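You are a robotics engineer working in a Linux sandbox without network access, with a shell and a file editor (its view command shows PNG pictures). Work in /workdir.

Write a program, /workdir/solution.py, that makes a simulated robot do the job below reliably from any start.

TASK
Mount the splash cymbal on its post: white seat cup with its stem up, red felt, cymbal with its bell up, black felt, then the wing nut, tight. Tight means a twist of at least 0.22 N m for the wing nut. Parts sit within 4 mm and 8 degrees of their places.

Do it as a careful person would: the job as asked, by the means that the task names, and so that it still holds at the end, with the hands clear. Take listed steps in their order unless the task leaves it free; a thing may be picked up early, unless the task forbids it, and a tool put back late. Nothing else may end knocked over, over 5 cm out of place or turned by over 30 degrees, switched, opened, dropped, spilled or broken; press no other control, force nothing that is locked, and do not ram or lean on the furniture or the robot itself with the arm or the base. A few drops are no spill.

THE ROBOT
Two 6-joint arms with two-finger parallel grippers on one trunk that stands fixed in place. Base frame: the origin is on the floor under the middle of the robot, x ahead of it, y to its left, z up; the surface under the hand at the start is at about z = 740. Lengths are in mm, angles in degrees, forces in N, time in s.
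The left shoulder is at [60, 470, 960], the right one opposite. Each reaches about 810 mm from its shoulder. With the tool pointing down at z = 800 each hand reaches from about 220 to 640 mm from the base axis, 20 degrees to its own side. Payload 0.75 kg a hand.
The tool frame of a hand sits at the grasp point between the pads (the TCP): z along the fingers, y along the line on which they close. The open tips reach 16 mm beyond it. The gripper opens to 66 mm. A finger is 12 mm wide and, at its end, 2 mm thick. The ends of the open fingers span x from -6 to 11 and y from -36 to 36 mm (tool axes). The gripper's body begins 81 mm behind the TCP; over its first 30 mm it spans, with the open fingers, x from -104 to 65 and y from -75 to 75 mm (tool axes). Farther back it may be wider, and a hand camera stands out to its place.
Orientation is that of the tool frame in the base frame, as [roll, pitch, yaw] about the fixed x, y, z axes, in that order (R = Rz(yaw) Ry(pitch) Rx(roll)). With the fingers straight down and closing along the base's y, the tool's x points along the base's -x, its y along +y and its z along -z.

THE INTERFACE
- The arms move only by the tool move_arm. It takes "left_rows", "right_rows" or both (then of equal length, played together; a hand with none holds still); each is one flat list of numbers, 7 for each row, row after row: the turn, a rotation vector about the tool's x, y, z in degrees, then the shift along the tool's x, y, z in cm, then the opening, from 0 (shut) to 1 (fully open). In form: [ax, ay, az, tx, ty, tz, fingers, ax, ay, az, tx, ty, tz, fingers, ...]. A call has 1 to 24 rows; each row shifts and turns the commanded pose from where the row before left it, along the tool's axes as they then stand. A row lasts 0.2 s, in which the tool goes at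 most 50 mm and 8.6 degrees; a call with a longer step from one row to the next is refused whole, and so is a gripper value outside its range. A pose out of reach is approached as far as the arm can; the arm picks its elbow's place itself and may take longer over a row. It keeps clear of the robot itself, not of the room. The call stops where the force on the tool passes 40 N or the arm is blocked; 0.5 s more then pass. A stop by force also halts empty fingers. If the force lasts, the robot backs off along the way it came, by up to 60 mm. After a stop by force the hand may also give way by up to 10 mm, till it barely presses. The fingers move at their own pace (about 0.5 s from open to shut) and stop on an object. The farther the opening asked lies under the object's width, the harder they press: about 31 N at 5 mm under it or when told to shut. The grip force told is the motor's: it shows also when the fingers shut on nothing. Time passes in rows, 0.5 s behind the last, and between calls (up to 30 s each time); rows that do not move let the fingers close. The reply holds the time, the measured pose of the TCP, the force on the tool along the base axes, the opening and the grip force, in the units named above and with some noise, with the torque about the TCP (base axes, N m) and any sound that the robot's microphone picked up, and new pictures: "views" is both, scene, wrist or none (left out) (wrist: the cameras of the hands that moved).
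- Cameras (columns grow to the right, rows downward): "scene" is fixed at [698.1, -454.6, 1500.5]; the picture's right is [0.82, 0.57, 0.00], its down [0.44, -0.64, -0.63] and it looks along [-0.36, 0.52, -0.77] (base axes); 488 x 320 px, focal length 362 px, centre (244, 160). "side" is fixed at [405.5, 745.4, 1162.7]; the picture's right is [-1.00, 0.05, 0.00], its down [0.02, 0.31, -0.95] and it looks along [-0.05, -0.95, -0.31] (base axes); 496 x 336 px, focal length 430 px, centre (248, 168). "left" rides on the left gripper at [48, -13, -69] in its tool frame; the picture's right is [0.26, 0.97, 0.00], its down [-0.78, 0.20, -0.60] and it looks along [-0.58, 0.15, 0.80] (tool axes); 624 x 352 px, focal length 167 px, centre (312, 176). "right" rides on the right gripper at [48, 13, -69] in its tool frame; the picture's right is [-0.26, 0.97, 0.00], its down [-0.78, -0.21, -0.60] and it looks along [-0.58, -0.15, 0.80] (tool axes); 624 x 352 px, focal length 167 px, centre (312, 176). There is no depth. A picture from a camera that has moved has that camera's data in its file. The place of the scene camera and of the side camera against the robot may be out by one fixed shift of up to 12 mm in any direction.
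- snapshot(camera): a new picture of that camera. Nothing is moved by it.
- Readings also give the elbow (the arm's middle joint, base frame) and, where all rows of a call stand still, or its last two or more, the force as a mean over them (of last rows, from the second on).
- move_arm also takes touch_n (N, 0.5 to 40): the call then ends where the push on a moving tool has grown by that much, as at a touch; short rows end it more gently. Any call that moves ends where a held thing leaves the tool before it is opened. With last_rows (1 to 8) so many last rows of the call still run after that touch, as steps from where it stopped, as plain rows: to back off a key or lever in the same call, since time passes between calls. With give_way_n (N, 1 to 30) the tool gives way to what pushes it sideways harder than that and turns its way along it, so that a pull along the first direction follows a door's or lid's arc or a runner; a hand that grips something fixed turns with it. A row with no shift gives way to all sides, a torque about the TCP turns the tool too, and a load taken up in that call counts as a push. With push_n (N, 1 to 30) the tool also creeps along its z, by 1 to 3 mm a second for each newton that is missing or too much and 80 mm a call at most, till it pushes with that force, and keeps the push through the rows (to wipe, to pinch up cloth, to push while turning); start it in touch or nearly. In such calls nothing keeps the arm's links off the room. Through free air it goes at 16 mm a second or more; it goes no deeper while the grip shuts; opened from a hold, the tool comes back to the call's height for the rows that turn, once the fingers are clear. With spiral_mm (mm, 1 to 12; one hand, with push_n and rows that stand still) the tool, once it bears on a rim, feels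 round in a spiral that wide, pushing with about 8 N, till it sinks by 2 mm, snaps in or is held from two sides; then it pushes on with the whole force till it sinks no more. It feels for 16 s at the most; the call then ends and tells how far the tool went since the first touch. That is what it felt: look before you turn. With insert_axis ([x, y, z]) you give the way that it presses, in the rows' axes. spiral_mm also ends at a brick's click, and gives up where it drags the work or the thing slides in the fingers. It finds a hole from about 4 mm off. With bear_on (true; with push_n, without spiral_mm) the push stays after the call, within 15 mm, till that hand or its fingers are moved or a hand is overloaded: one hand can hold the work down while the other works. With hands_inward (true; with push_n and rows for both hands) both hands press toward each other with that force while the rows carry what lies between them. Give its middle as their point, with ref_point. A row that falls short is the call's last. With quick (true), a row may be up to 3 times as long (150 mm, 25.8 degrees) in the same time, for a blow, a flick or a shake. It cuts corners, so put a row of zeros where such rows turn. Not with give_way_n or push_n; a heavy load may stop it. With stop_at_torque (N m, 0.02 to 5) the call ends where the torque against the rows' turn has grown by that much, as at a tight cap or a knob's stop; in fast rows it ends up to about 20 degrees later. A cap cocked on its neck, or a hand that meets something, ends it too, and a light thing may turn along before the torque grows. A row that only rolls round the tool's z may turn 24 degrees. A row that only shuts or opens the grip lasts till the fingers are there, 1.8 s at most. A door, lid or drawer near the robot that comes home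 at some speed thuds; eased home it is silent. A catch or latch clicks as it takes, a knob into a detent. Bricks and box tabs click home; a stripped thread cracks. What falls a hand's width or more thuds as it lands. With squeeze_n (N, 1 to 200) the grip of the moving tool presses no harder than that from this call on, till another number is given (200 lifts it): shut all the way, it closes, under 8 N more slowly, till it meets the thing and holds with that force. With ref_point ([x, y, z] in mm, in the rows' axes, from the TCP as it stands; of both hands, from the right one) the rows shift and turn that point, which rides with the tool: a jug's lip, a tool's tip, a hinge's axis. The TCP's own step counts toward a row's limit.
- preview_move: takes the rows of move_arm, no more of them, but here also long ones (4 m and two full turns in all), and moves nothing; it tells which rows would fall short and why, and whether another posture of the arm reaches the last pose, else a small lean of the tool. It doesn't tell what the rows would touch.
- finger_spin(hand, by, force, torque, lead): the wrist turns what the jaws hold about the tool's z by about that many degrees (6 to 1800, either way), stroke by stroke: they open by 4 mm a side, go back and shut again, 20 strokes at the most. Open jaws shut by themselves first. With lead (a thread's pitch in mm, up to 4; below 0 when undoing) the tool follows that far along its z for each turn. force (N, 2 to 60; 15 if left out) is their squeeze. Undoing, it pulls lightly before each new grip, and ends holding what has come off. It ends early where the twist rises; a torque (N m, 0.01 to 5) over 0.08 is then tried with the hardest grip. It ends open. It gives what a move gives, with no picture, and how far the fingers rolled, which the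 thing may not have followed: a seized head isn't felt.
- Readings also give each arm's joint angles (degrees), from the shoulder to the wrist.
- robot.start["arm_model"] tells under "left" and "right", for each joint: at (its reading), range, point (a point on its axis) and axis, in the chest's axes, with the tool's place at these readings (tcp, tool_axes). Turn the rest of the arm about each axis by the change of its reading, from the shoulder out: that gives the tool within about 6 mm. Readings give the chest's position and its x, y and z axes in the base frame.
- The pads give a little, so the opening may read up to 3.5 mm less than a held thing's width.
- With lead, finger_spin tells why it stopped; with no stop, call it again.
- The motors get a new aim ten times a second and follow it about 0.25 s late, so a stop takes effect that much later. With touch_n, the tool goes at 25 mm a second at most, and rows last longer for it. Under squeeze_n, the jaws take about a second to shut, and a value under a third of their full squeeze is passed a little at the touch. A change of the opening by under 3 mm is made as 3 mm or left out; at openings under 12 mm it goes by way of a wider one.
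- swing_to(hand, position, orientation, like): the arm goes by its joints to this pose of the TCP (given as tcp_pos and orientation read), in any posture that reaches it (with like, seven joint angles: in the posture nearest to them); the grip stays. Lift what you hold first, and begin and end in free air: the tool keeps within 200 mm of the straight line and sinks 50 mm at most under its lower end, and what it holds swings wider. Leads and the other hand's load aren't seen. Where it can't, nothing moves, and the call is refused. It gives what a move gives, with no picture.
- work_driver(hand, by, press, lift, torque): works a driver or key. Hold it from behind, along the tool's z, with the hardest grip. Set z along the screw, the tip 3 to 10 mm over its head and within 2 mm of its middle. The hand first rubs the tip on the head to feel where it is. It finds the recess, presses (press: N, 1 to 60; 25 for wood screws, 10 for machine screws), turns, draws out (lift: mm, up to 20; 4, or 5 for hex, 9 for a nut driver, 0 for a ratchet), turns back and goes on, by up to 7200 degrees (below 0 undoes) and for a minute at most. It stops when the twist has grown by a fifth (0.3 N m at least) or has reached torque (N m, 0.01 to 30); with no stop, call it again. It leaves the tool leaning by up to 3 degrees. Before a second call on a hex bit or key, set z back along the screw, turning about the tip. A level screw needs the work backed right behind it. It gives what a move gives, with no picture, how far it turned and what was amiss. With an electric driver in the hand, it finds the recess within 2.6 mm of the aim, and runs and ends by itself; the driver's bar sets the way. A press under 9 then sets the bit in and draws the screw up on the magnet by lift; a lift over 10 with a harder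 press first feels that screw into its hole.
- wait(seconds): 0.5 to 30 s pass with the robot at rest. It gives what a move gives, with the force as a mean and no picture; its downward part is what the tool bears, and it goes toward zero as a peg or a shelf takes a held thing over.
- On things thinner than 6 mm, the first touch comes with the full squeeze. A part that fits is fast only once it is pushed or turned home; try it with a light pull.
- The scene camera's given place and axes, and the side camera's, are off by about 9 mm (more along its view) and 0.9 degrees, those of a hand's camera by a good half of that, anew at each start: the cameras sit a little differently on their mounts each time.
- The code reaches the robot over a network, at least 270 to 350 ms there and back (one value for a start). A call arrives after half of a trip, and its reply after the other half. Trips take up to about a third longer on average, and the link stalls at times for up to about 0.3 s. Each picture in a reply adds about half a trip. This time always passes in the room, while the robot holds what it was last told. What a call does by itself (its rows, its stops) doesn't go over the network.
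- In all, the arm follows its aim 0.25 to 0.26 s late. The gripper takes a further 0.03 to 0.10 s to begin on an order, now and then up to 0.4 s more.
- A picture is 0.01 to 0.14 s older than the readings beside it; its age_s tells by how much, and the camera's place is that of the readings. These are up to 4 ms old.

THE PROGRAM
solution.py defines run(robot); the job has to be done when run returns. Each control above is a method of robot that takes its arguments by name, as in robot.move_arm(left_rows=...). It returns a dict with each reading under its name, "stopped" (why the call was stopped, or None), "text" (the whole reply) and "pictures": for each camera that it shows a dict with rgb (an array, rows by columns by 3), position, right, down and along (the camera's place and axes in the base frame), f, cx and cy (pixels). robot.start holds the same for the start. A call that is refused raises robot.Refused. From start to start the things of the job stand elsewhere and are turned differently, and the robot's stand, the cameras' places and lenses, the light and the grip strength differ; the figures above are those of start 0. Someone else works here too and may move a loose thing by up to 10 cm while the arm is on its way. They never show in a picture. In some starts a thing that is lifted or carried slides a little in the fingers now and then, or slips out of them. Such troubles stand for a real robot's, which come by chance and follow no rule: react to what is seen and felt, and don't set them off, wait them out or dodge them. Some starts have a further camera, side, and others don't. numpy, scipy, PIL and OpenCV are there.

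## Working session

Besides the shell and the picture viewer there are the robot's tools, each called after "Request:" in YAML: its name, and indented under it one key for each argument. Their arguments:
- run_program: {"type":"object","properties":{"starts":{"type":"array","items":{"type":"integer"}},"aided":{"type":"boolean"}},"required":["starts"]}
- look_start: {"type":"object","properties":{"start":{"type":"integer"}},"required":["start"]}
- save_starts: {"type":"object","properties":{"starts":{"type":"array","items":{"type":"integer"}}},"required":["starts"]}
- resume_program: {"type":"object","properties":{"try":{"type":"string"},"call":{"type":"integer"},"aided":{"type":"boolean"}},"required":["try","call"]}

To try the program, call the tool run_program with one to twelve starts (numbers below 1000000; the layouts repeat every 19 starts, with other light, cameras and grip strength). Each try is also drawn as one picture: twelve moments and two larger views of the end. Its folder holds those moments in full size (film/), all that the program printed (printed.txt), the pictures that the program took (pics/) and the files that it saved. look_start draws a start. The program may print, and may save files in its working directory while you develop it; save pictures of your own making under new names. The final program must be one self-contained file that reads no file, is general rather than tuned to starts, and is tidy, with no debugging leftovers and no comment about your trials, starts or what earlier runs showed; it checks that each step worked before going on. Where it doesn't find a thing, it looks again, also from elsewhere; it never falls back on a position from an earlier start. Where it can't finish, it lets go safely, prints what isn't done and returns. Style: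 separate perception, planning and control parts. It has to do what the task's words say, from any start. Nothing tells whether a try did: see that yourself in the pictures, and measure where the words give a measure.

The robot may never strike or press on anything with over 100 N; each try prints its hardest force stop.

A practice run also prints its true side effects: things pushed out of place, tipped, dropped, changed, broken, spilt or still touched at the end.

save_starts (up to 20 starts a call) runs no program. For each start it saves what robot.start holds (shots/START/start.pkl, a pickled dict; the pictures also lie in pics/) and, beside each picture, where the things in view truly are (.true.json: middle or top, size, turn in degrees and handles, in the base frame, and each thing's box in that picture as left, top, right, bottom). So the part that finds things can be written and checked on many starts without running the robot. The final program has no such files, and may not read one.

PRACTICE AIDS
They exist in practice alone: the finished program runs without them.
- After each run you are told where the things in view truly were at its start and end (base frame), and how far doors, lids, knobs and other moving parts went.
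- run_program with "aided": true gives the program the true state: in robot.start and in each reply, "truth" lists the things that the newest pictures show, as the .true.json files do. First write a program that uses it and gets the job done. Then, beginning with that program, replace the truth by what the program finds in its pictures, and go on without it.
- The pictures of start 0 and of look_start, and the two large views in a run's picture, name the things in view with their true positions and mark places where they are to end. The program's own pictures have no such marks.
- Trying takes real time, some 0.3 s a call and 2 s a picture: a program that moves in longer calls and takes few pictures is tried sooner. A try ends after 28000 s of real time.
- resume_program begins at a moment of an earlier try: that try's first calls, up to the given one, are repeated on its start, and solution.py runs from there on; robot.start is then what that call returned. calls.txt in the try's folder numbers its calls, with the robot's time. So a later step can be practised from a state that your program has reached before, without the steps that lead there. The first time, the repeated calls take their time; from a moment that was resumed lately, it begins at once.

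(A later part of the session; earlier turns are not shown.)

View /workdir/v/a.png

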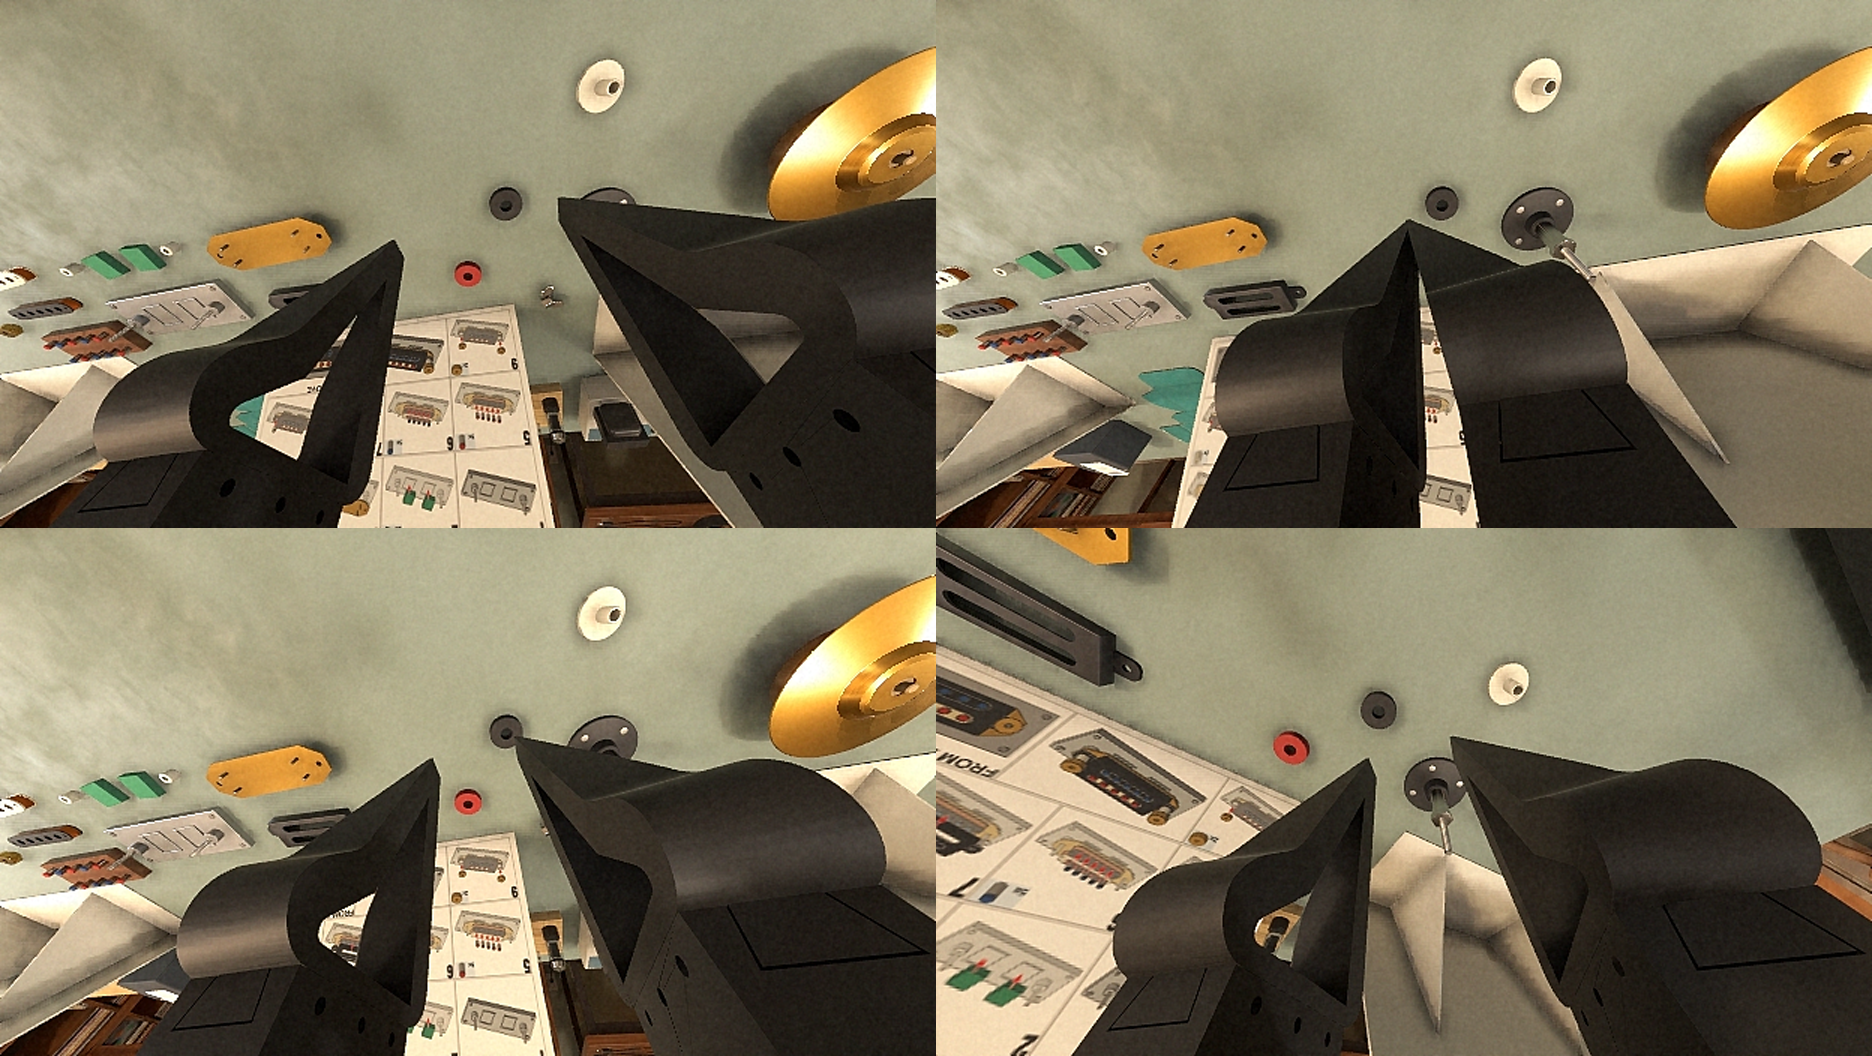

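View /workdir/runs/002_start0/film.png

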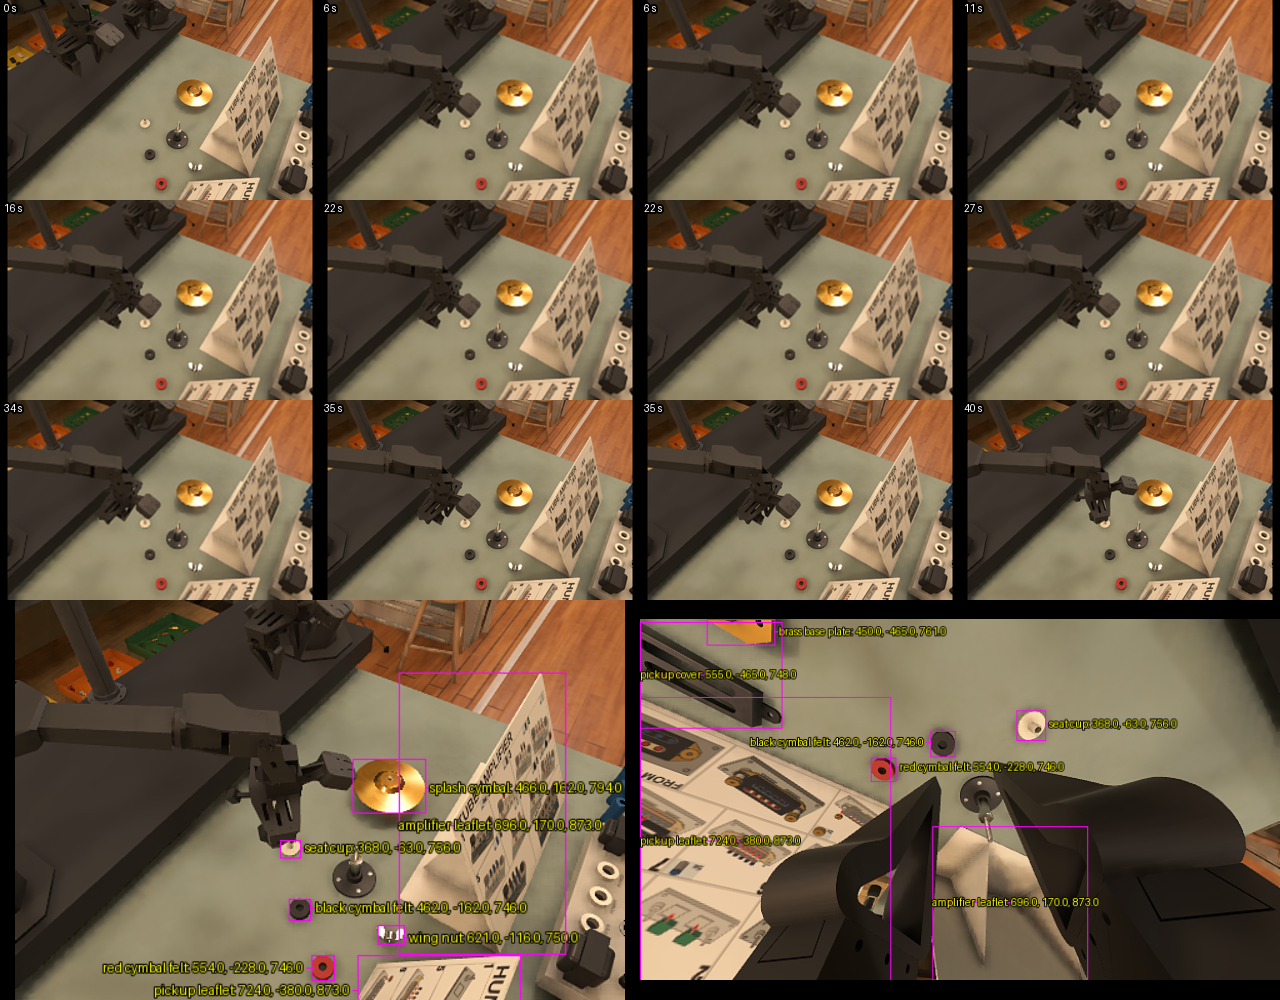

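```bash
mkdir -p /workdir/dev; cd /workdir; cat > dev/lib.py <<'E'
import pickle, json, time, numpy as np
from scipy.spatial.transform import Rotation as Rot
np.set_printoptions(precision=2,suppress=True,linewidth=200)
Z=np.array([0,0,1.])
def unit(v): v=np.asarray(v,float); return v/np.linalg.norm(v)
def rot(v): return Rot.from_rotvec(np.asarray(v,float),degrees=True).as_matrix()
def pose(R=np.eye(3),p=(0,0,0)):
    T=np.eye(4); T[:3,:3]=R; T[:3,3]=p; return T
def inv(T): return pose(T[:3,:3].T,-T[:3,:3].T@T[:3,3])
def rv(R): return Rot.from_matrix(R).as_rotvec(degrees=True)
def meas(r,s): return pose(Rot.from_euler('xyz',r[s+'_orientation'],degrees=True).as_matrix(),r[s+'_tcp_pos'])
DOWN=np.diag([-1.,1,-1])
def ori(head,tilt=0,roll=0):
    "fingers lean toward heading by tilt; roll about tool z"
    return rot([0,0,head])@rot([0,-tilt,0])@DOWN@rot([0,0,roll])
SH={'left':np.array([60,470,960.]),'right':np.array([60,-470,960.])}
def heading(s,p): return np.degrees(np.arctan2(p[1]-SH[s][1],p[0]-SH[s][0]))
LOG=[]
class Arm:
    def __init__(s,robot,side):
        s.robot=robot; s.side=side; s.r=robot.start; s.cmd=meas(s.r,side); s.open=s.r[side+'_opening']/66; s.open=min(1,s.open)
    @property
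    def T(s): return meas(s.r,s.side)
    @property
    def F(s): return np.array(s.r.get(s.side+'_mean force',s.r[s.side+'_contact_force']))
    def call(s,rows,**kw):
        kw.setdefault('views','none')
        s.r=s.robot.move_arm(**{s.side+'_rows':[float(x) for r in rows for x in r]},**kw)
        return s.r
    def rows(s,goal,step=30,turn=6,n=1):
        D=inv(s.cmd)@goal; w=rv(D[:3,:3])
        n=max(n,int(np.ceil(max(np.linalg.norm(D[:3,3])/step,np.linalg.norm(w)/turn))))
        out=[]; prev=np.eye(4)
        for i in range(1,n+1):
            cur=pose(rot(w*i/n),D[:3,3]*i/n); d=inv(prev)@cur; prev=cur
            out.append([*rv(d[:3,:3]),*(d[:3,3]/10),s.open])
        return out
    def go(s,goal,step=30,turn=6,n=1,hold=0,**kw):
        rows=s.rows(goal,step,turn,n)+[[0]*6+[s.open]]*hold
        for i in range(0,len(rows),24):
            r=s.call(rows[i:i+24],**kw)
            if r['stopped']:
                print('STOP',r['stopped']); s.cmd=s.T; return r
        s.cmd=goal.copy(); return r
    def err(s,goal):
        T=s.T; return goal[:3,3]-T[:3,3], rv(goal[:3,:3]@T[:3,:3].T)
    def settle(s,goal,tol=1.0,it=6,gain=0.8):
        for i in range(it):
            dp,dw=s.err(goal)
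            if np.linalg.norm(dp)<tol and np.linalg.norm(dw)<tol: break
            s.go(pose(rot(dw*gain)@s.cmd[:3,:3],s.cmd[:3,3]+gain*dp),hold=2)
    def grip(s,o,**kw):
        s.open=o; return s.call([[0]*6+[o]]*3,**kw)
    def swing(s,goal,**kw):
        s.r=s.robot.swing_to(hand=s.side,position=goal[:3,3].tolist(),orientation=Rot.from_matrix(goal[:3,:3]).as_euler('xyz',degrees=True).tolist(),**kw); s.cmd=goal.copy()
    def look(s,tag='',cam=None):
        r=s.robot.snapshot(camera=cam or s.side); p=r['pictures'][cam or s.side]
        LOG.append(dict(tag=tag,side=s.side,cam=cam or s.side,pic=p,r={k:v for k,v in s.r.items() if k!='pictures'},cmd=s.cmd.copy(),truth=r.get('truth')))
        s.truth=r.get('truth'); return p
    def show(s,tag=''):
        r=s.r; k=s.side
        print(tag,'t',r['t'],'p',r[k+'_tcp_pos'],'o',r[k+'_orientation'],'F',s.F,'M',r[k+'_ft_torque'],'open',r[k+'_opening'],r[k+'_grip_force'],'q',r[k+'_joint angles'],'stop',r['stopped'])
def save(robot):
    pickle.dump(dict(start=robot.start,log=LOG),open('log.pkl','wb'))
def thing(truth,name):
    return [t for t in truth if t['name']==name][0]
E
cat > dev/e1.py <<'E'
def run(robot):
  try:
    rng=np.random.default_rng(1)
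    for side in ('right','left'):
        a=Arm(robot,side); home=a.cmd.copy(); sg=1 if side=='left' else -1
        o=Arm(robot,'left' if side=='right' else 'right')
        if side=='right':
            o.go(pose(ori(0),[330,380,1080]))
        else:
            a.cmd=pose(ori(0),[330,380,1080])
        a.look('start')
        for i in range(22):
            for k in range(1000):
                p=np.array([rng.uniform(380,520),rng.uniform(-200,200),rng.uniform(900,990)])
                h=heading(side,p)+rng.uniform(-30,30); R=ori(h,rng.uniform(0,40),rng.uniform(-60,60))
                w=p-200*R[:,2]
                if np.linalg.norm(w-SH[side])<590 and (p+R@[-110,0,-100])[0]<590 and np.linalg.norm(w-SH[side])>380: break
            a.go(pose(R,p),hold=3); a.show(i); a.look(i)
        a.go(pose(ori(0),[330,380*sg,1080]))
  finally: save(robot)
E
cat dev/lib.py dev/e1.py > solution.py
```

```text
(no output)
```

Request:
run_program:
  starts: [0,6,10]
  aided: true

```text
start 0: the program ran to its end; ended at 186 s after 94 calls; force stops 0; side effects: none; picture: runs/003_start0/film.png
truly, at the start (base frame, mm): seat cup middle [368.0, -63.0, 756.0], turned -102.0 degrees; red cymbal felt middle [554.0, -228.0, 746.0], turned -51.0 degrees; splash cymbal middle [466.0, 162.0, 794.0], turned -100.0 degrees; black cymbal felt middle [462.0, -162.0, 746.0], turned 18.0 degrees; wing nut middle [621.0, -116.0, 750.0], turned -157.0 degrees; cymbal rest middle [466.0, 162.0, 775.0], turned -100.0 degrees
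truly, at the end (base frame, mm): seat cup middle [368.0, -63.0, 756.0], turned -102.0 degrees; red cymbal felt middle [554.0, -228.0, 746.0], turned -51.0 degrees; splash cymbal middle [466.0, 162.0, 794.0], turned -100.0 degrees; black cymbal felt middle [462.0, -162.0, 746.0], turned 18.0 degrees; wing nut middle [621.0, -116.0, 750.0], turned -157.0 degrees; brass base plate middle [450.0, -465.0, 761.0], turned -90.0 degrees; cymbal rest middle [466.0, 162.0, 775.0], turned -100.0 degrees; pickup cover middle [555.0, -465.0, 748.0], turned -93.0 degrees; white spacer middle [430.0, -605.0, 747.0], turned -90.0 degrees
.84 -0.26] M [0.06, 0.06, 0.0] open 65.9 0.2 q [49.3, 21.4, 0.0, 91.1, -11.9, 51.4, 58.0] stop None
8 t 130.8 p [402.8, -3.1, 937.3] o [-163.3, 11.4, -169.5] F [-3.17  4.81 -1.05] M [-0.08, -0.08, -0.06] open 65.9 0.0 q [55.1, 34.8, 0.0, 64.4, -3.4, 61.0, 65.0] stop None
9 t 135.4 p [403.8, -21.9, 942.4] o [174.6, 14.5, 111.5] F [-4.12  6.45 -1.53] M [-0.12, -0.06, 0.07] open 65.9 0.1 q [55.7, 42.8, 0.0, 48.2, -2.1, 73.8, -11.8] stop None
10 t 138.5 p [475.2, 132.0, 917.6] o [153.0, 15.6, 106.3] F [ 3.11 -3.43 -0.7 ] M [0.09, 0.09, 0.06] open 65.9 0.0 q [45.2, 23.3, 0.0, 90.8, -25.1, 42.3, -9.5] stop None
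11 t 143.0 p [409.4, -7.9, 937.6] o [-172.4, 6.5, -178.8] F [-4.31  6.23 -1.57] M [-0.12, -0.1, -0.03] open 65.9 0.1 q [54.2, 46.2, 0.0, 42.0, -1.0, 81.9, 54.9] stop None
12 t 145.6 p [446.5, 53.8, 917.2] o [-174.8, 13.2, -173.7] F [ 4.51 -5.36  0.3 ] M [0.12, 0.04, 0.01] open 65.9 0.0 q [49.9, 37.9, 0.0, 61.5, -8.5, 69.1, 57.9] stop None
13 t 151.8 p [491.5, -13.4, 926.6] o [147.3, 20.8, 57.9] F [-4.14  3.68 -0.39] M [-0.08, -0.09, 0.04] open 65.9 0.0 q [45.3, 39.5, 0.0, 63.9, 14.9, 40.6, -79.0] stop None
14 t 157.5 p [446.0, 119.2, 947.5] o [-158.4, 26.1, -177.2] F [ 2.9  -2.84 -0.91] M [-0.09, -0.11, 0.0] open 65.9 0.1 q [43.1, 15.3, 0.0, 98.1, -3.8, 33.3, 43.3] stop None
15 t 160.8 p [394.6, -40.4, 915.7] o [-163.5, 16.3, 173.1] F [-3.24  4.84 -0.73] M [-0.08, -0.09, 0.02] open 65.9 0.0 q [57.2, 39.6, 0.0, 60.7, -1.7, 56.8, 48.5] stop None
16 t 163.8 p [477.3, 21.5, 920.5] o [-161.4, 26.7, -164.2] F [ 4.07 -5.53  0.19] M [0.09, 0.11, 0.02] open 65.9 0.0 q [52.3, 37.1, 0.0, 67.2, -21.2, 49.5, 73.6] stop None
17 t 166.9 p [402.8, 163.2, 905.3] o [-176.5, 10.9, 170.8] F [ 3.06 -3.18 -0.88] M [-0.08, -0.04, -0.01] open 65.9 0.0 q [43.1, 18.0, 0.0, 96.8, -3.8, 54.3, 35.5] stop None
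18 t 170.3 p [457.1, 168.2, 906.4] o [-172.5, 28.3, 137.4] F [ 0.11 -0.13  1.2 ] M [0.06, 0.05, -0.01] open 65.9 0.0 q [32.4, 17.7, 0.0, 101.6, 21.1, 35.9, -26.6] stop None
19 t 173.9 p [479.7, 91.0, 975.3] o [164.7, 20.3, 85.2] F [-3.99  3.36 -1.05] M [-0.11, -0.06, 0.04] open 65.9 0.2 q [39.6, 26.5, 0.0, 72.3, 8.5, 57.2, -55.5] stop None
20 t 177.3 p [502.7, 161.7, 984.0] o [-178.3, 15.0, 126.3] F [-4.7   2.49 -1.38] M [-0.06, -0.12, 0.0] open 65.9 0.0 q [32.3, 28.0, 0.0, 65.8, 7.3, 73.0, -23.0] stop None
21 t 181.8 p [408.6, 26.0, 973.9] o [-154.1, 24.4, -156.9] F [-2.31  4.2  -0.73] M [-0.11, -0.04, -0.07] open 65.9 0.1 q [57.9, 23.2, 0.0, 81.2, -23.9, 47.3, 87.2] stop None

start 6: the program ran to its end; ended at 189 s after 94 calls; force stops 0; side effects: none; picture: runs/003_start6/film.png
truly, at the start (base frame, mm): seat cup middle [503.0, -126.0, 756.0], turned -46.0 degrees; red cymbal felt middle [537.0, -196.0, 746.0], turned -68.0 degrees; splash cymbal middle [391.0, 102.0, 794.0], turned -91.0 degrees; black cymbal felt middle [392.0, -21.0, 746.0], turned 133.0 degrees; wing nut middle [384.0, -120.0, 750.0], turned -50.0 degrees; cymbal rest middle [391.0, 102.0, 775.0], turned -91.0 degrees; amplifier leaflet middle [696.0, 170.0, 873.0], turned 90.0 degrees
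truly, at the end (base frame, mm): seat cup middle [503.0, -126.0, 756.0], turned -46.0 degrees; red cymbal felt middle [537.0, -196.0, 746.0], turned -68.0 degrees; splash cymbal middle [391.0, 102.0, 794.0], turned -91.0 degrees; black cymbal felt middle [392.0, -21.0, 746.0], turned 133.0 degrees; wing nut middle [384.0, -120.0, 750.0], turned -50.0 degrees; brass base plate middle [450.0, -465.0, 761.0], turned -90.0 degrees; pickup cover middle [555.0, -465.0, 748.0], turned -93.0 degrees; white spacer middle [430.0, -605.0, 747.0], turned -90.0 degrees; cymbal rest middle [391.0, 102.0, 775.0], turned -91.0 degrees
 -3.72 -0.62] M [0.07, 0.08, 0.01] open 66.1 0.0 q [49.2, 21.5, 0.0, 90.7, -12.0, 51.6, 58.0] stop None
8 t 133.2 p [405.7, -3.1, 938.5] o [-163.1, 11.5, -169.6] F [-3.13  4.33 -0.69] M [-0.04, -0.06, -0.03] open 66.1 0.0 q [54.8, 34.9, 0.0, 63.9, -3.4, 61.1, 64.6] stop None
9 t 137.8 p [404.0, -21.4, 945.0] o [174.4, 14.7, 111.6] F [-3.35  4.85 -0.93] M [-0.1, 0.05, 0.03] open 66.1 0.1 q [55.8, 42.5, 0.0, 48.2, -2.4, 73.8, -11.6] stop None
10 t 141.1 p [477.8, 130.9, 920.2] o [153.0, 15.5, 106.2] F [ 3.41 -3.71 -0.84] M [0.08, 0.09, 0.02] open 66.1 0.2 q [45.1, 23.6, 0.0, 89.9, -24.6, 42.9, -10.3] stop None
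11 t 145.7 p [409.8, -7.0, 940.2] o [-172.1, 6.9, -178.8] F [-4.5   5.92 -1.54] M [-0.1, -0.06, 0.0] open 66.1 0.0 q [54.1, 45.4, 0.0, 43.0, -1.1, 81.2, 54.9] stop None
12 t 148.3 p [444.1, 54.8, 919.2] o [-174.7, 13.2, -173.4] F [ 4.19 -5.13  0.06] M [0.1, 0.1, 0.02] open 66.1 0.1 q [50.0, 37.2, 0.0, 62.4, -8.5, 68.9, 58.2] stop None
13 t 154.5 p [493.1, -13.9, 930.1] o [147.1, 20.7, 57.7] F [-4.37  4.01 -0.45] M [-0.08, -0.07, 0.04] open 66.1 0.1 q [45.2, 39.6, 0.0, 63.2, 14.7, 41.0, -79.0] stop None
14 t 160.3 p [445.6, 118.6, 947.3] o [-158.3, 26.6, -177.1] F [ 3.13 -3.22 -0.94] M [-0.05, -0.07, -0.03] open 66.1 0.1 q [43.3, 15.2, 0.0, 98.5, -4.8, 32.7, 44.3] stop None
15 t 163.6 p [394.0, -38.4, 917.6] o [-163.5, 16.4, 173.2] F [-3.17  4.67 -0.45] M [-0.05, -0.04, -0.01] open 66.1 0.1 q [57.2, 39.0, 0.0, 61.4, -1.9, 56.6, 48.7] stop None
16 t 166.5 p [481.3, 21.8, 920.5] o [-161.3, 27.0, -164.2] F [ 3.51 -5.04 -0.37] M [0.06, 0.03, 0.05] open 66.1 0.0 q [51.9, 37.4, 0.0, 66.6, -21.3, 49.4, 73.3] stop None
17 t 169.8 p [403.6, 164.5, 905.9] o [-176.8, 11.2, 170.9] F [ 3.07 -3.33 -1.  ] M [-0.07, -0.11, -0.04] open 66.1 0.1 q [43.1, 17.9, 0.0, 96.8, -4.3, 54.3, 35.8] stop None
18 t 173.2 p [458.6, 168.8, 908.5] o [-173.0, 28.7, 137.0] F [-0.61  0.18  0.97] M [0.02, -0.01, 0.02] open 66.1 0.0 q [32.3, 17.5, 0.0, 101.6, 20.9, 35.7, -26.9] stop None
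19 t 176.8 p [480.3, 90.6, 978.8] o [164.7, 20.3, 85.6] F [-3.94  3.38 -0.89] M [-0.06, -0.07, 0.02] open 66.1 0.0 q [39.6, 26.5, 0.0, 71.6, 8.2, 57.9, -54.9] stop None
20 t 180.2 p [503.6, 161.7, 986.4] o [-178.6, 15.2, 126.2] F [-4.81  2.97 -1.5 ] M [-0.03, -0.09, 0.01] open 66.1 0.1 q [32.3, 28.0, 0.0, 65.4, 7.1, 73.1, -23.0] stop None
21 t 184.8 p [409.0, 26.1, 975.7] o [-153.9, 24.3, -156.5] F [-2.09  3.73 -0.79] M [-0.08, 0.0, 0.01] open 66.1 0.1 q [57.9, 23.1, 0.0, 81.0, -23.8, 47.5, 87.4] stop None

start 10: the program ran to its end; ended at 191 s after 94 calls; force stops 0; side effects: none; picture: runs/003_start10/film.png
truly, at the start (base frame, mm): seat cup middle [475.0, -29.0, 756.0], turned -168.0 degrees; red cymbal felt middle [437.0, -123.0, 746.0], turned 44.0 degrees; splash cymbal middle [386.0, 237.0, 794.0], turned -105.0 degrees; black cymbal felt middle [518.0, -148.0, 746.0], turned -63.0 degrees; wing nut middle [357.0, -26.0, 750.0], turned 26.0 degrees; cymbal rest middle [386.0, 237.0, 775.0], turned -105.0 degrees; brass base plate middle [450.0, -365.0, 761.0], turned -90.0 degrees; pickup cover middle [555.0, -365.0, 748.0], turned -93.0 degrees
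truly, at the end (base frame, mm): seat cup middle [475.0, -29.0, 756.0], turned -168.0 degrees; red cymbal felt middle [437.0, -123.0, 746.0], turned 44.0 degrees; splash cymbal middle [386.0, 237.0, 794.0], turned -105.0 degrees; black cymbal felt middle [518.0, -148.0, 746.0], turned -63.0 degrees; wing nut middle [357.0, -26.0, 750.0], turned 26.0 degrees; brass base plate middle [450.0, -365.0, 761.0], turned -90.0 degrees; cymbal rest middle [386.0, 237.0, 775.0], turned -105.0 degrees; white spacer middle [430.0, -505.0, 747.0], turned -90.0 degrees; pickup cover middle [555.0, -365.0, 748.0], turned -93.0 degrees
-0.41] M [0.01, 0.08, 0.02] open 66.1 0.0 q [49.4, 21.5, 0.0, 91.1, -12.4, 51.1, 58.2] stop None
8 t 133.9 p [407.8, -4.7, 936.2] o [-163.5, 11.2, -169.8] F [-3.68  4.92 -1.02] M [-0.03, -0.03, -0.02] open 66.1 0.0 q [54.7, 36.0, 0.0, 62.3, -3.1, 62.1, 64.3] stop None
9 t 138.6 p [403.2, -22.4, 941.2] o [174.5, 14.3, 111.2] F [-4.62  6.7  -1.61] M [-0.08, 0.01, -0.01] open 66.1 0.0 q [55.9, 43.0, 0.0, 48.0, -2.3, 74.0, -11.9] stop None
10 t 141.9 p [475.0, 131.2, 917.7] o [153.1, 15.5, 106.0] F [ 3.5  -3.35 -0.48] M [0.01, 0.07, 0.07] open 66.1 0.1 q [45.3, 23.4, 0.0, 90.7, -24.8, 42.3, -10.0] stop None
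11 t 146.6 p [409.9, -8.3, 936.3] o [-172.6, 6.8, -178.9] F [-4.18  5.95 -1.6 ] M [-0.02, -0.08, -0.03] open 66.1 0.1 q [54.2, 46.3, 0.0, 42.0, -1.3, 81.7, 55.0] stop None
12 t 149.4 p [447.1, 55.3, 917.3] o [-174.7, 13.7, -173.2] F [ 3.73 -4.69  0.11] M [0.02, -0.03, -0.03] open 66.1 0.3 q [49.9, 37.5, 0.0, 62.3, -9.0, 68.4, 58.5] stop None
13 t 155.8 p [492.7, -13.7, 926.2] o [147.4, 20.5, 57.8] F [-4.67  4.59 -0.64] M [-0.04, -0.1, 0.02] open 66.1 0.1 q [45.3, 39.8, 0.0, 63.4, 14.6, 40.9, -78.8] stop None
14 t 161.6 p [447.3, 116.8, 947.8] o [-158.4, 26.5, -177.2] F [ 3.32 -3.2  -0.89] M [-0.07, -0.06, -0.02] open 66.1 0.0 q [43.3, 15.6, 0.0, 97.7, -4.5, 33.2, 43.9] stop None
15 t 164.9 p [394.7, -41.2, 915.2] o [-163.6, 16.2, 173.1] F [-3.64  5.34 -0.63] M [-0.07, -0.05, -0.02] open 66.1 0.1 q [57.3, 39.9, 0.0, 60.2, -1.8, 57.0, 48.6] stop None
16 t 167.9 p [479.9, 21.9, 919.4] o [-161.3, 27.0, -163.9] F [ 4.19 -5.59  0.08] M [0.09, 0.08, 0.04] open 66.1 0.0 q [52.1, 37.4, 0.0, 66.9, -21.6, 49.3, 73.9] stop None
17 t 171.2 p [405.7, 161.9, 906.6] o [-176.8, 11.0, 171.0] F [ 3.18 -3.11 -1.03] M [-0.06, -0.12, -0.02] open 66.1 0.1 q [43.2, 18.5, 0.0, 95.8, -4.2, 54.9, 35.9] stop None
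18 t 174.6 p [458.6, 166.5, 905.8] o [-172.8, 28.5, 137.0] F [ 0.55 -0.35  1.56] M [0.06, 0.1, -0.05] open 66.1 0.1 q [32.5, 18.0, 0.0, 101.3, 21.0, 35.7, -26.8] stop None
19 t 178.3 p [479.0, 91.0, 973.9] o [164.7, 20.1, 85.2] F [-4.27  3.58 -1.15] M [-0.07, -0.07, 0.0] open 66.1 0.0 q [39.7, 26.5, 0.0, 72.5, 8.3, 57.2, -55.4] stop None
20 t 181.7 p [503.5, 162.0, 982.7] o [-178.3, 14.9, 126.1] F [-5.1   3.14 -1.54] M [0.0, -0.1, -0.01] open 66.1 0.1 q [32.2, 28.3, 0.0, 65.5, 7.4, 73.0, -23.3] stop None
21 t 186.3 p [409.3, 27.1, 972.7] o [-154.0, 24.2, -156.8] F [-2.6   4.62 -0.99] M [-0.11, -0.06, -0.01] open 66.1 0.0 q [57.7, 23.1, 0.0, 81.6, -23.7, 46.9, 87.2] stop None
```

```bash
cd /workdir; ls runs
```

```text
002_start0
003_start0
003_start10
003_start6
```

```bash
cd /workdir; cat > dev/view.py <<'E'
import pickle,cv2,numpy as np,sys
def load(run): return pickle.load(open(f'/workdir/runs/{run}/log.pkl','rb'))
def grid(ims,cols,name='v/a.png',scale=1):
    ims=[cv2.resize(i,None,fx=scale,fy=scale,interpolation=cv2.INTER_CUBIC if scale>=1 else cv2.INTER_AREA) if scale!=1 else i for i in ims]
    h=max(i.shape[0] for i in ims); w=max(i.shape[1] for i in ims)
    ims=[np.pad(i,((0,h-i.shape[0]),(0,w-i.shape[1]),(0,0))) for i in ims]
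    while len(ims)%cols: ims.append(ims[0]*0)
    cv2.imwrite('/workdir/'+name,np.vstack([np.hstack(ims[i:i+cols]) for i in range(0,len(ims),cols)])[:,:,::-1])
def label(im,t,s=0.6):
    im=np.ascontiguousarray(im).copy(); cv2.putText(im,str(t),(4,18),0,s,(0,0,0),3);cv2.putText(im,str(t),(4,18),0,s,(255,255,0),1); return im
def proj(p,X):
    X=np.asarray(X,float)-p['position']; d=X@p['along']
    return np.stack([p['cx']+p['f']*(X@p['right'])/d,p['cy']+p['f']*(X@p['down'])/d],-1)
def crop(im,c,half,k):
    hw,hh=(half,half) if np.isscalar(half) else half
    M=np.array([[k,0,k*(hw-c[0]+.5)-.5],[0,k,k*(hh-c[1]+.5)-.5]],float)
    return cv2.warpAffine(im,M,(int(2*hw*k),int(2*hh*k)),flags=cv2.INTER_CUBIC)
E
cd dev; python3 -c "
from view import *
L=load('003_start6')['log']
ims=[]
for e in L[1:7]+L[24:30]:
    im=e['pic']['rgb'].copy()
    for t in e['truth']:
        u=proj(e['pic'],t['centre']); cv2.circle(im,(int(u[0]),int(u[1])),2,(0,255,255),-1)
    ims.append(label(im,e['side']+str(e['tag'])))
grid(ims,3)
print(L[3]['truth'])
"; head -c 1500 ../runs/003_start6/pics/*.json | head -8; ls ../runs/003_start6/pics | head -20
```

```text
[{'name': 'seat cup', 'centre': [503.0, -126.0, 756.0], 'size': [40.0, 38.0, 32.0], 'yaw': -46.0, 'tilt': 0, 'foot_top_z': [740.0, 772.0]}, {'name': 'red cymbal felt', 'centre': [537.0, -196.0, 746.0], 'size': [38.0, 36.0, 12.0], 'yaw': -68.0, 'tilt': 0, 'foot_top_z': [740.0, 752.0]}, {'name': 'splash cymbal', 'centre': [391.0, 102.0, 794.0], 'size': [152.0, 152.0, 20.0], 'yaw': -91.0, 'tilt': 0, 'foot_top_z': [784.0, 804.0]}, {'name': 'black cymbal felt', 'centre': [392.0, -21.0, 746.0], 'size': [38.0, 36.0, 12.0], 'yaw': 133.0, 'tilt': 0, 'foot_top_z': [740.0, 752.0]}, {'name': 'wing nut', 'centre': [384.0, -120.0, 750.0], 'size': [47.0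, 21.0, 25.0], 'yaw': -50.0, 'tilt': 90, 'foot_top_z': [740.0, 761.0]}, {'name': 'cymbal rest', 'centre': [391.0, 102.0, 775.0], 'size': [80.0, 80.0, 70.0], 'yaw': -91.0, 'tilt': 0, 'foot_top_z': [740.0, 810.0]}, {'name': 'brass base plate', 'centre': [450.0, -465.0, 761.0], 'size': [166.0, 54.0, 15.0], 'yaw': -90.0, 'tilt': 0, 'foot_top_z': [754.0, 769.0]}, {'name': 'pickup leaflet', 'centre': [724.0, -380.0, 873.0], 'size': [420.0, 193.0, 265.0], 'yaw': -90.0, 'tilt': 0, 'foot_top_z': [740.0, 1005.0]}, {'name': 'pickup cover', 'centre': [555.0, -465.0, 748.0], 'size': [166.0, 53.0, 17.0], 'yaw': -93.0, 'tilt': 0, 'foot_top_z': [740.0, 757.0]}, {'name': 'amplifier leaflet', 'centre': [696.0, 170.0, 873.0], 'size': [420.0, 193.0, 265.0], 'yaw': 90.0, 'tilt': 0, 'foot_top_z': [740.0, 1005.0]}]
==> ../runs/003_start6/pics/000_left.json <==
{"position": [298.2, 66.7, 1081.5], "right": [-0.2547, 0.967, 0.0115], "down": [0.7799, 0.1984, 0.5936], "along": [0.5717, 0.1602, -0.8046], "f": 166.7, "cx": 312.0, "cy": 176.0, "age_s": 0.042}
==> ../runs/003_start6/pics/000_right.json <==
{"position": [260.1, -164.0, 1195.5], "right": [0.2549, 0.9669, -0.0097], "down": [0.7796, -0.1995, 0.5935], "along": [0.5719, -0.1589, -0.8048], "f": 166.7, "cx": 312.0, "cy": 176.0, "age_s": 0.031}
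==> ../runs/003_start6/pics/000_scene.json <==
{"position": [738.0, 362.6, 1469.8], "right": [-0.7113, 0.7029, 0.0], "down": [0.5006, 0.5066, -0.7019], "along": [-0.4934, -0.4993, -0.7122], "f": 388.4, "cx": 244.0, "cy": 160.0, "age_s": 0.085}
==> ../runs/003_start6/pics/000_side.json <==
{"position": [898.2, -499.2, 1144.0], "right": [0.6732, 0.7394, 0.0], "down": [0.2432, -0.2214, -0.9444], "along": [-0.6983, 0.6358, -0.3289], "f": 375.4, "cx": 248.0, "cy": 168.0, "age_s": 0.104}
000_left.json
000_left.png
000_right.json
000_right.png
000_scene.json
000_scene.png
000_side.json
000_side.png
002_right.json
002_right.png
005_right.json
005_right.png
007_right.json
007_right.png
010_right.json
010_right.png
012_right.json
012_right.png
015_right.json
015_right.png
```

View /workdir/v/a.png

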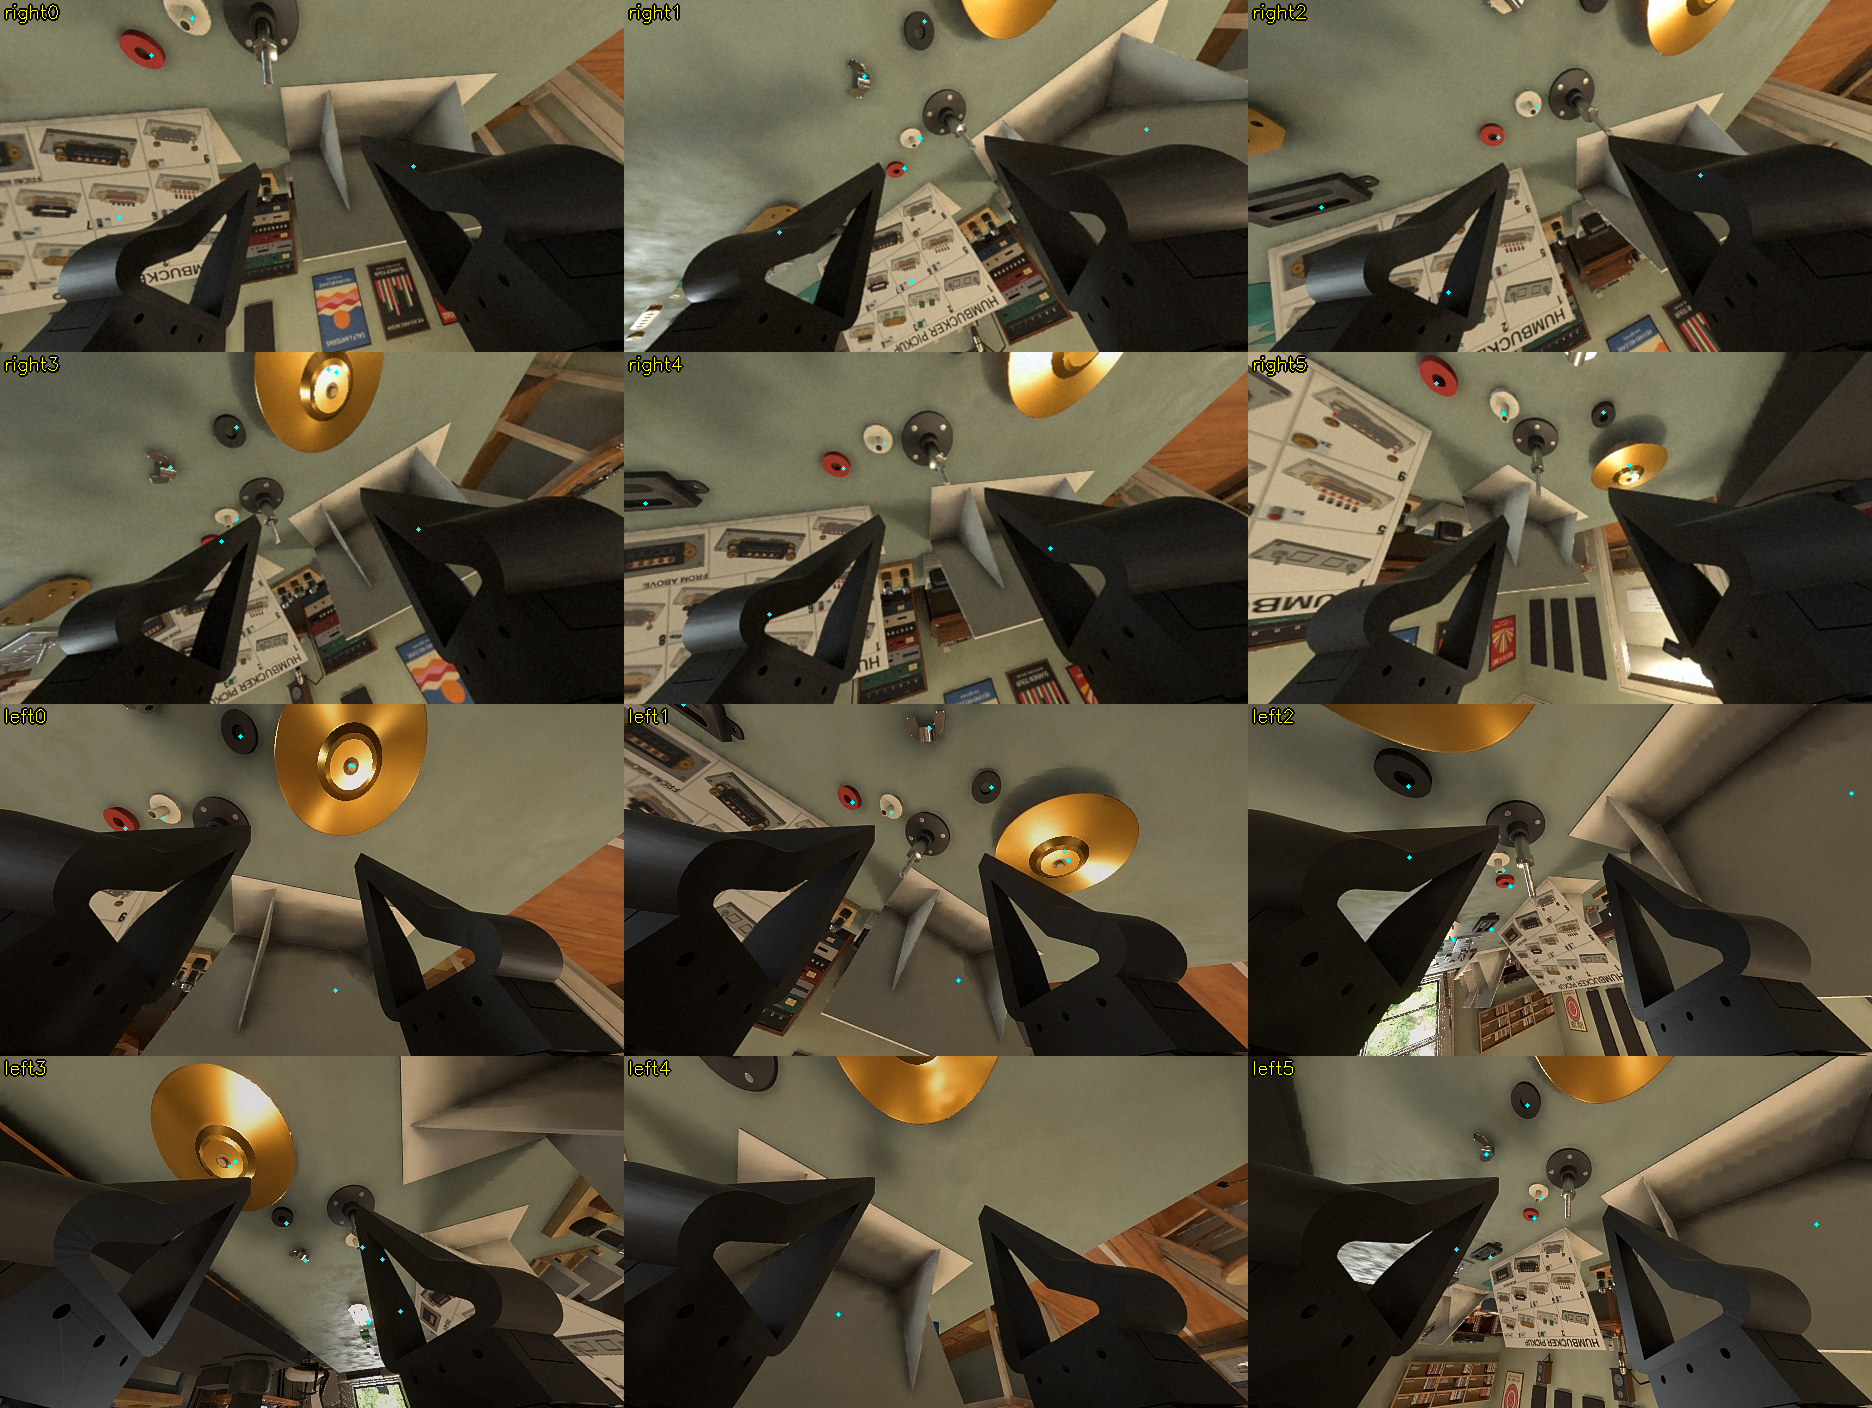

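```bash
cd /workdir; cat >> dev/lib.py <<'E'
import builtins
_f=open('dev.txt','w')
def print(*a,**k): builtins.print(*a,**k,file=_f,flush=True)
POSTS={0:(509,-68),1:(535,104),2:(505,-62),3:(532,-47),4:(514,-64),5:(568,112),6:(502,-35),7:(489,-59),8:(501,114),9:(512,-49),10:(496,37),11:(556,15),12:(489,256),15:(500,47),16:(512,9),17:(511,37),18:(527,82)}
E
cat > dev/e2.py <<'E'
def run(robot):
  try:
    tr=robot.start['truth']; C=lambda n: np.array(thing(tr,n)['centre'])
    a=Arm(robot,'right'); l=Arm(robot,'left')
    l.go(pose(ori(0),[330,380,1080]))
    post=np.array([*POSTS[10],870.])
    h=heading('right',post)
    def view(a,X,h,tilt,back,tag,roll=0,up=0,hi=960):
        R=ori(h,tilt,roll); p=X-R[:,2]*back+[0,0,up]
        a.go(pose(R,[p[0],p[1],hi])); a.go(pose(R,p),hold=3); a.show(tag); a.look(tag); a.go(pose(R,[p[0],p[1],hi]))
    for n in ('wing nut',):
        X=C(n); X[2]=775
        for hh,t in ((0,0),(60,0),(120,0),(60,25),(30,35),(90,35)): view(a,X,hh,t,0,n,hi=900)
    for n in ('red cymbal felt','black cymbal felt'):
        X=C(n); X[2]=780
        for t in (10,35): view(a,X,heading('right',X),t,0,n,hi=900)
    X=C('seat cup'); X[2]=790
    for t in (20,40): view(a,X,heading('right',X),t,10,'cup',hi=900)
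    for t in (25,45,65): view(a,post,h,t,15,'post',up=10)
    view(a,post,h,60,45,'post',up=-20)
    a.go(pose(ori(0),[330,-380,1080]))
    X=C('splash cymbal'); h=heading('left',X)
    X[2]=835
    for t in (0,20,40): view(l,X,h,t,10,'cym')
    X[2]=810
    view(l,X+[60,0,0],-80,55,110,'cym',up=-30)
    view(l,X+[60,0,0],-80,65,130,'cym',up=-20)
  finally: save(robot)
E
cat dev/lib.py dev/e2.py > solution.py
```

```text
(no output)
```

Request:
run_program:
  starts: [10]
  aided: true

```text
start 10: the program ran to its end; ended at 149 s after 86 calls; force stops 0; side effects: none; picture: runs/004_start10/film.png
truly, at the start (base frame, mm): seat cup middle [475.0, -29.0, 756.0], turned -168.0 degrees; red cymbal felt middle [437.0, -123.0, 746.0], turned 44.0 degrees; splash cymbal middle [386.0, 237.0, 794.0], turned -105.0 degrees; black cymbal felt middle [518.0, -148.0, 746.0], turned -63.0 degrees; wing nut middle [357.0, -26.0, 750.0], turned 26.0 degrees; cymbal rest middle [386.0, 237.0, 775.0], turned -105.0 degrees; brass base plate middle [450.0, -365.0, 761.0], turned -90.0 degrees; pickup cover middle [555.0, -365.0, 748.0], turned -93.0 degrees
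truly, at the end (base frame, mm): seat cup middle [475.0, -29.0, 756.0], turned -168.0 degrees; red cymbal felt middle [414.0, -59.0, 746.0], turned 46.0 degrees; splash cymbal middle [386.0, 237.0, 794.0], turned -105.0 degrees; black cymbal felt middle [518.0, -148.0, 746.0], turned -63.0 degrees; wing nut middle [357.0, -26.0, 750.0], turned 26.0 degrees; cymbal rest middle [386.0, 237.0, 775.0], turned -105.0 degrees; amplifier leaflet middle [696.0, 270.0, 873.0], turned 90.0 degrees; brass base plate middle [450.0, -365.0, 761.0], turned -90.0 degrees; white spacer middle [430.0, -505.0, 747.0], turned -90.0 degrees; pickup cover middle [555.0, -365.0, 748.0], turned -93.0 degrees
```

```bash
cd /workdir/dev; ls ../runs; grep STOP ../runs/004*/dev.txt; python3 -c "
from view import *
L=load('004_start10')['log']
ims=[]
for e in L[:12]:
    ims.append(label(crop(e['pic']['rgb'],(312,140),(55,55),4),e['side']+str(e['tag'])))
grid(ims,4)
ims=[]
for e in L[12:]:
    ims.append(label(crop(e['pic']['rgb'],(312,130),(150,130),2),e['side']+str(e['tag'])))
grid(ims,3,'v/b.png')
"
```

```text
002_start0
003_start0
003_start10
003_start6
004_start10
```

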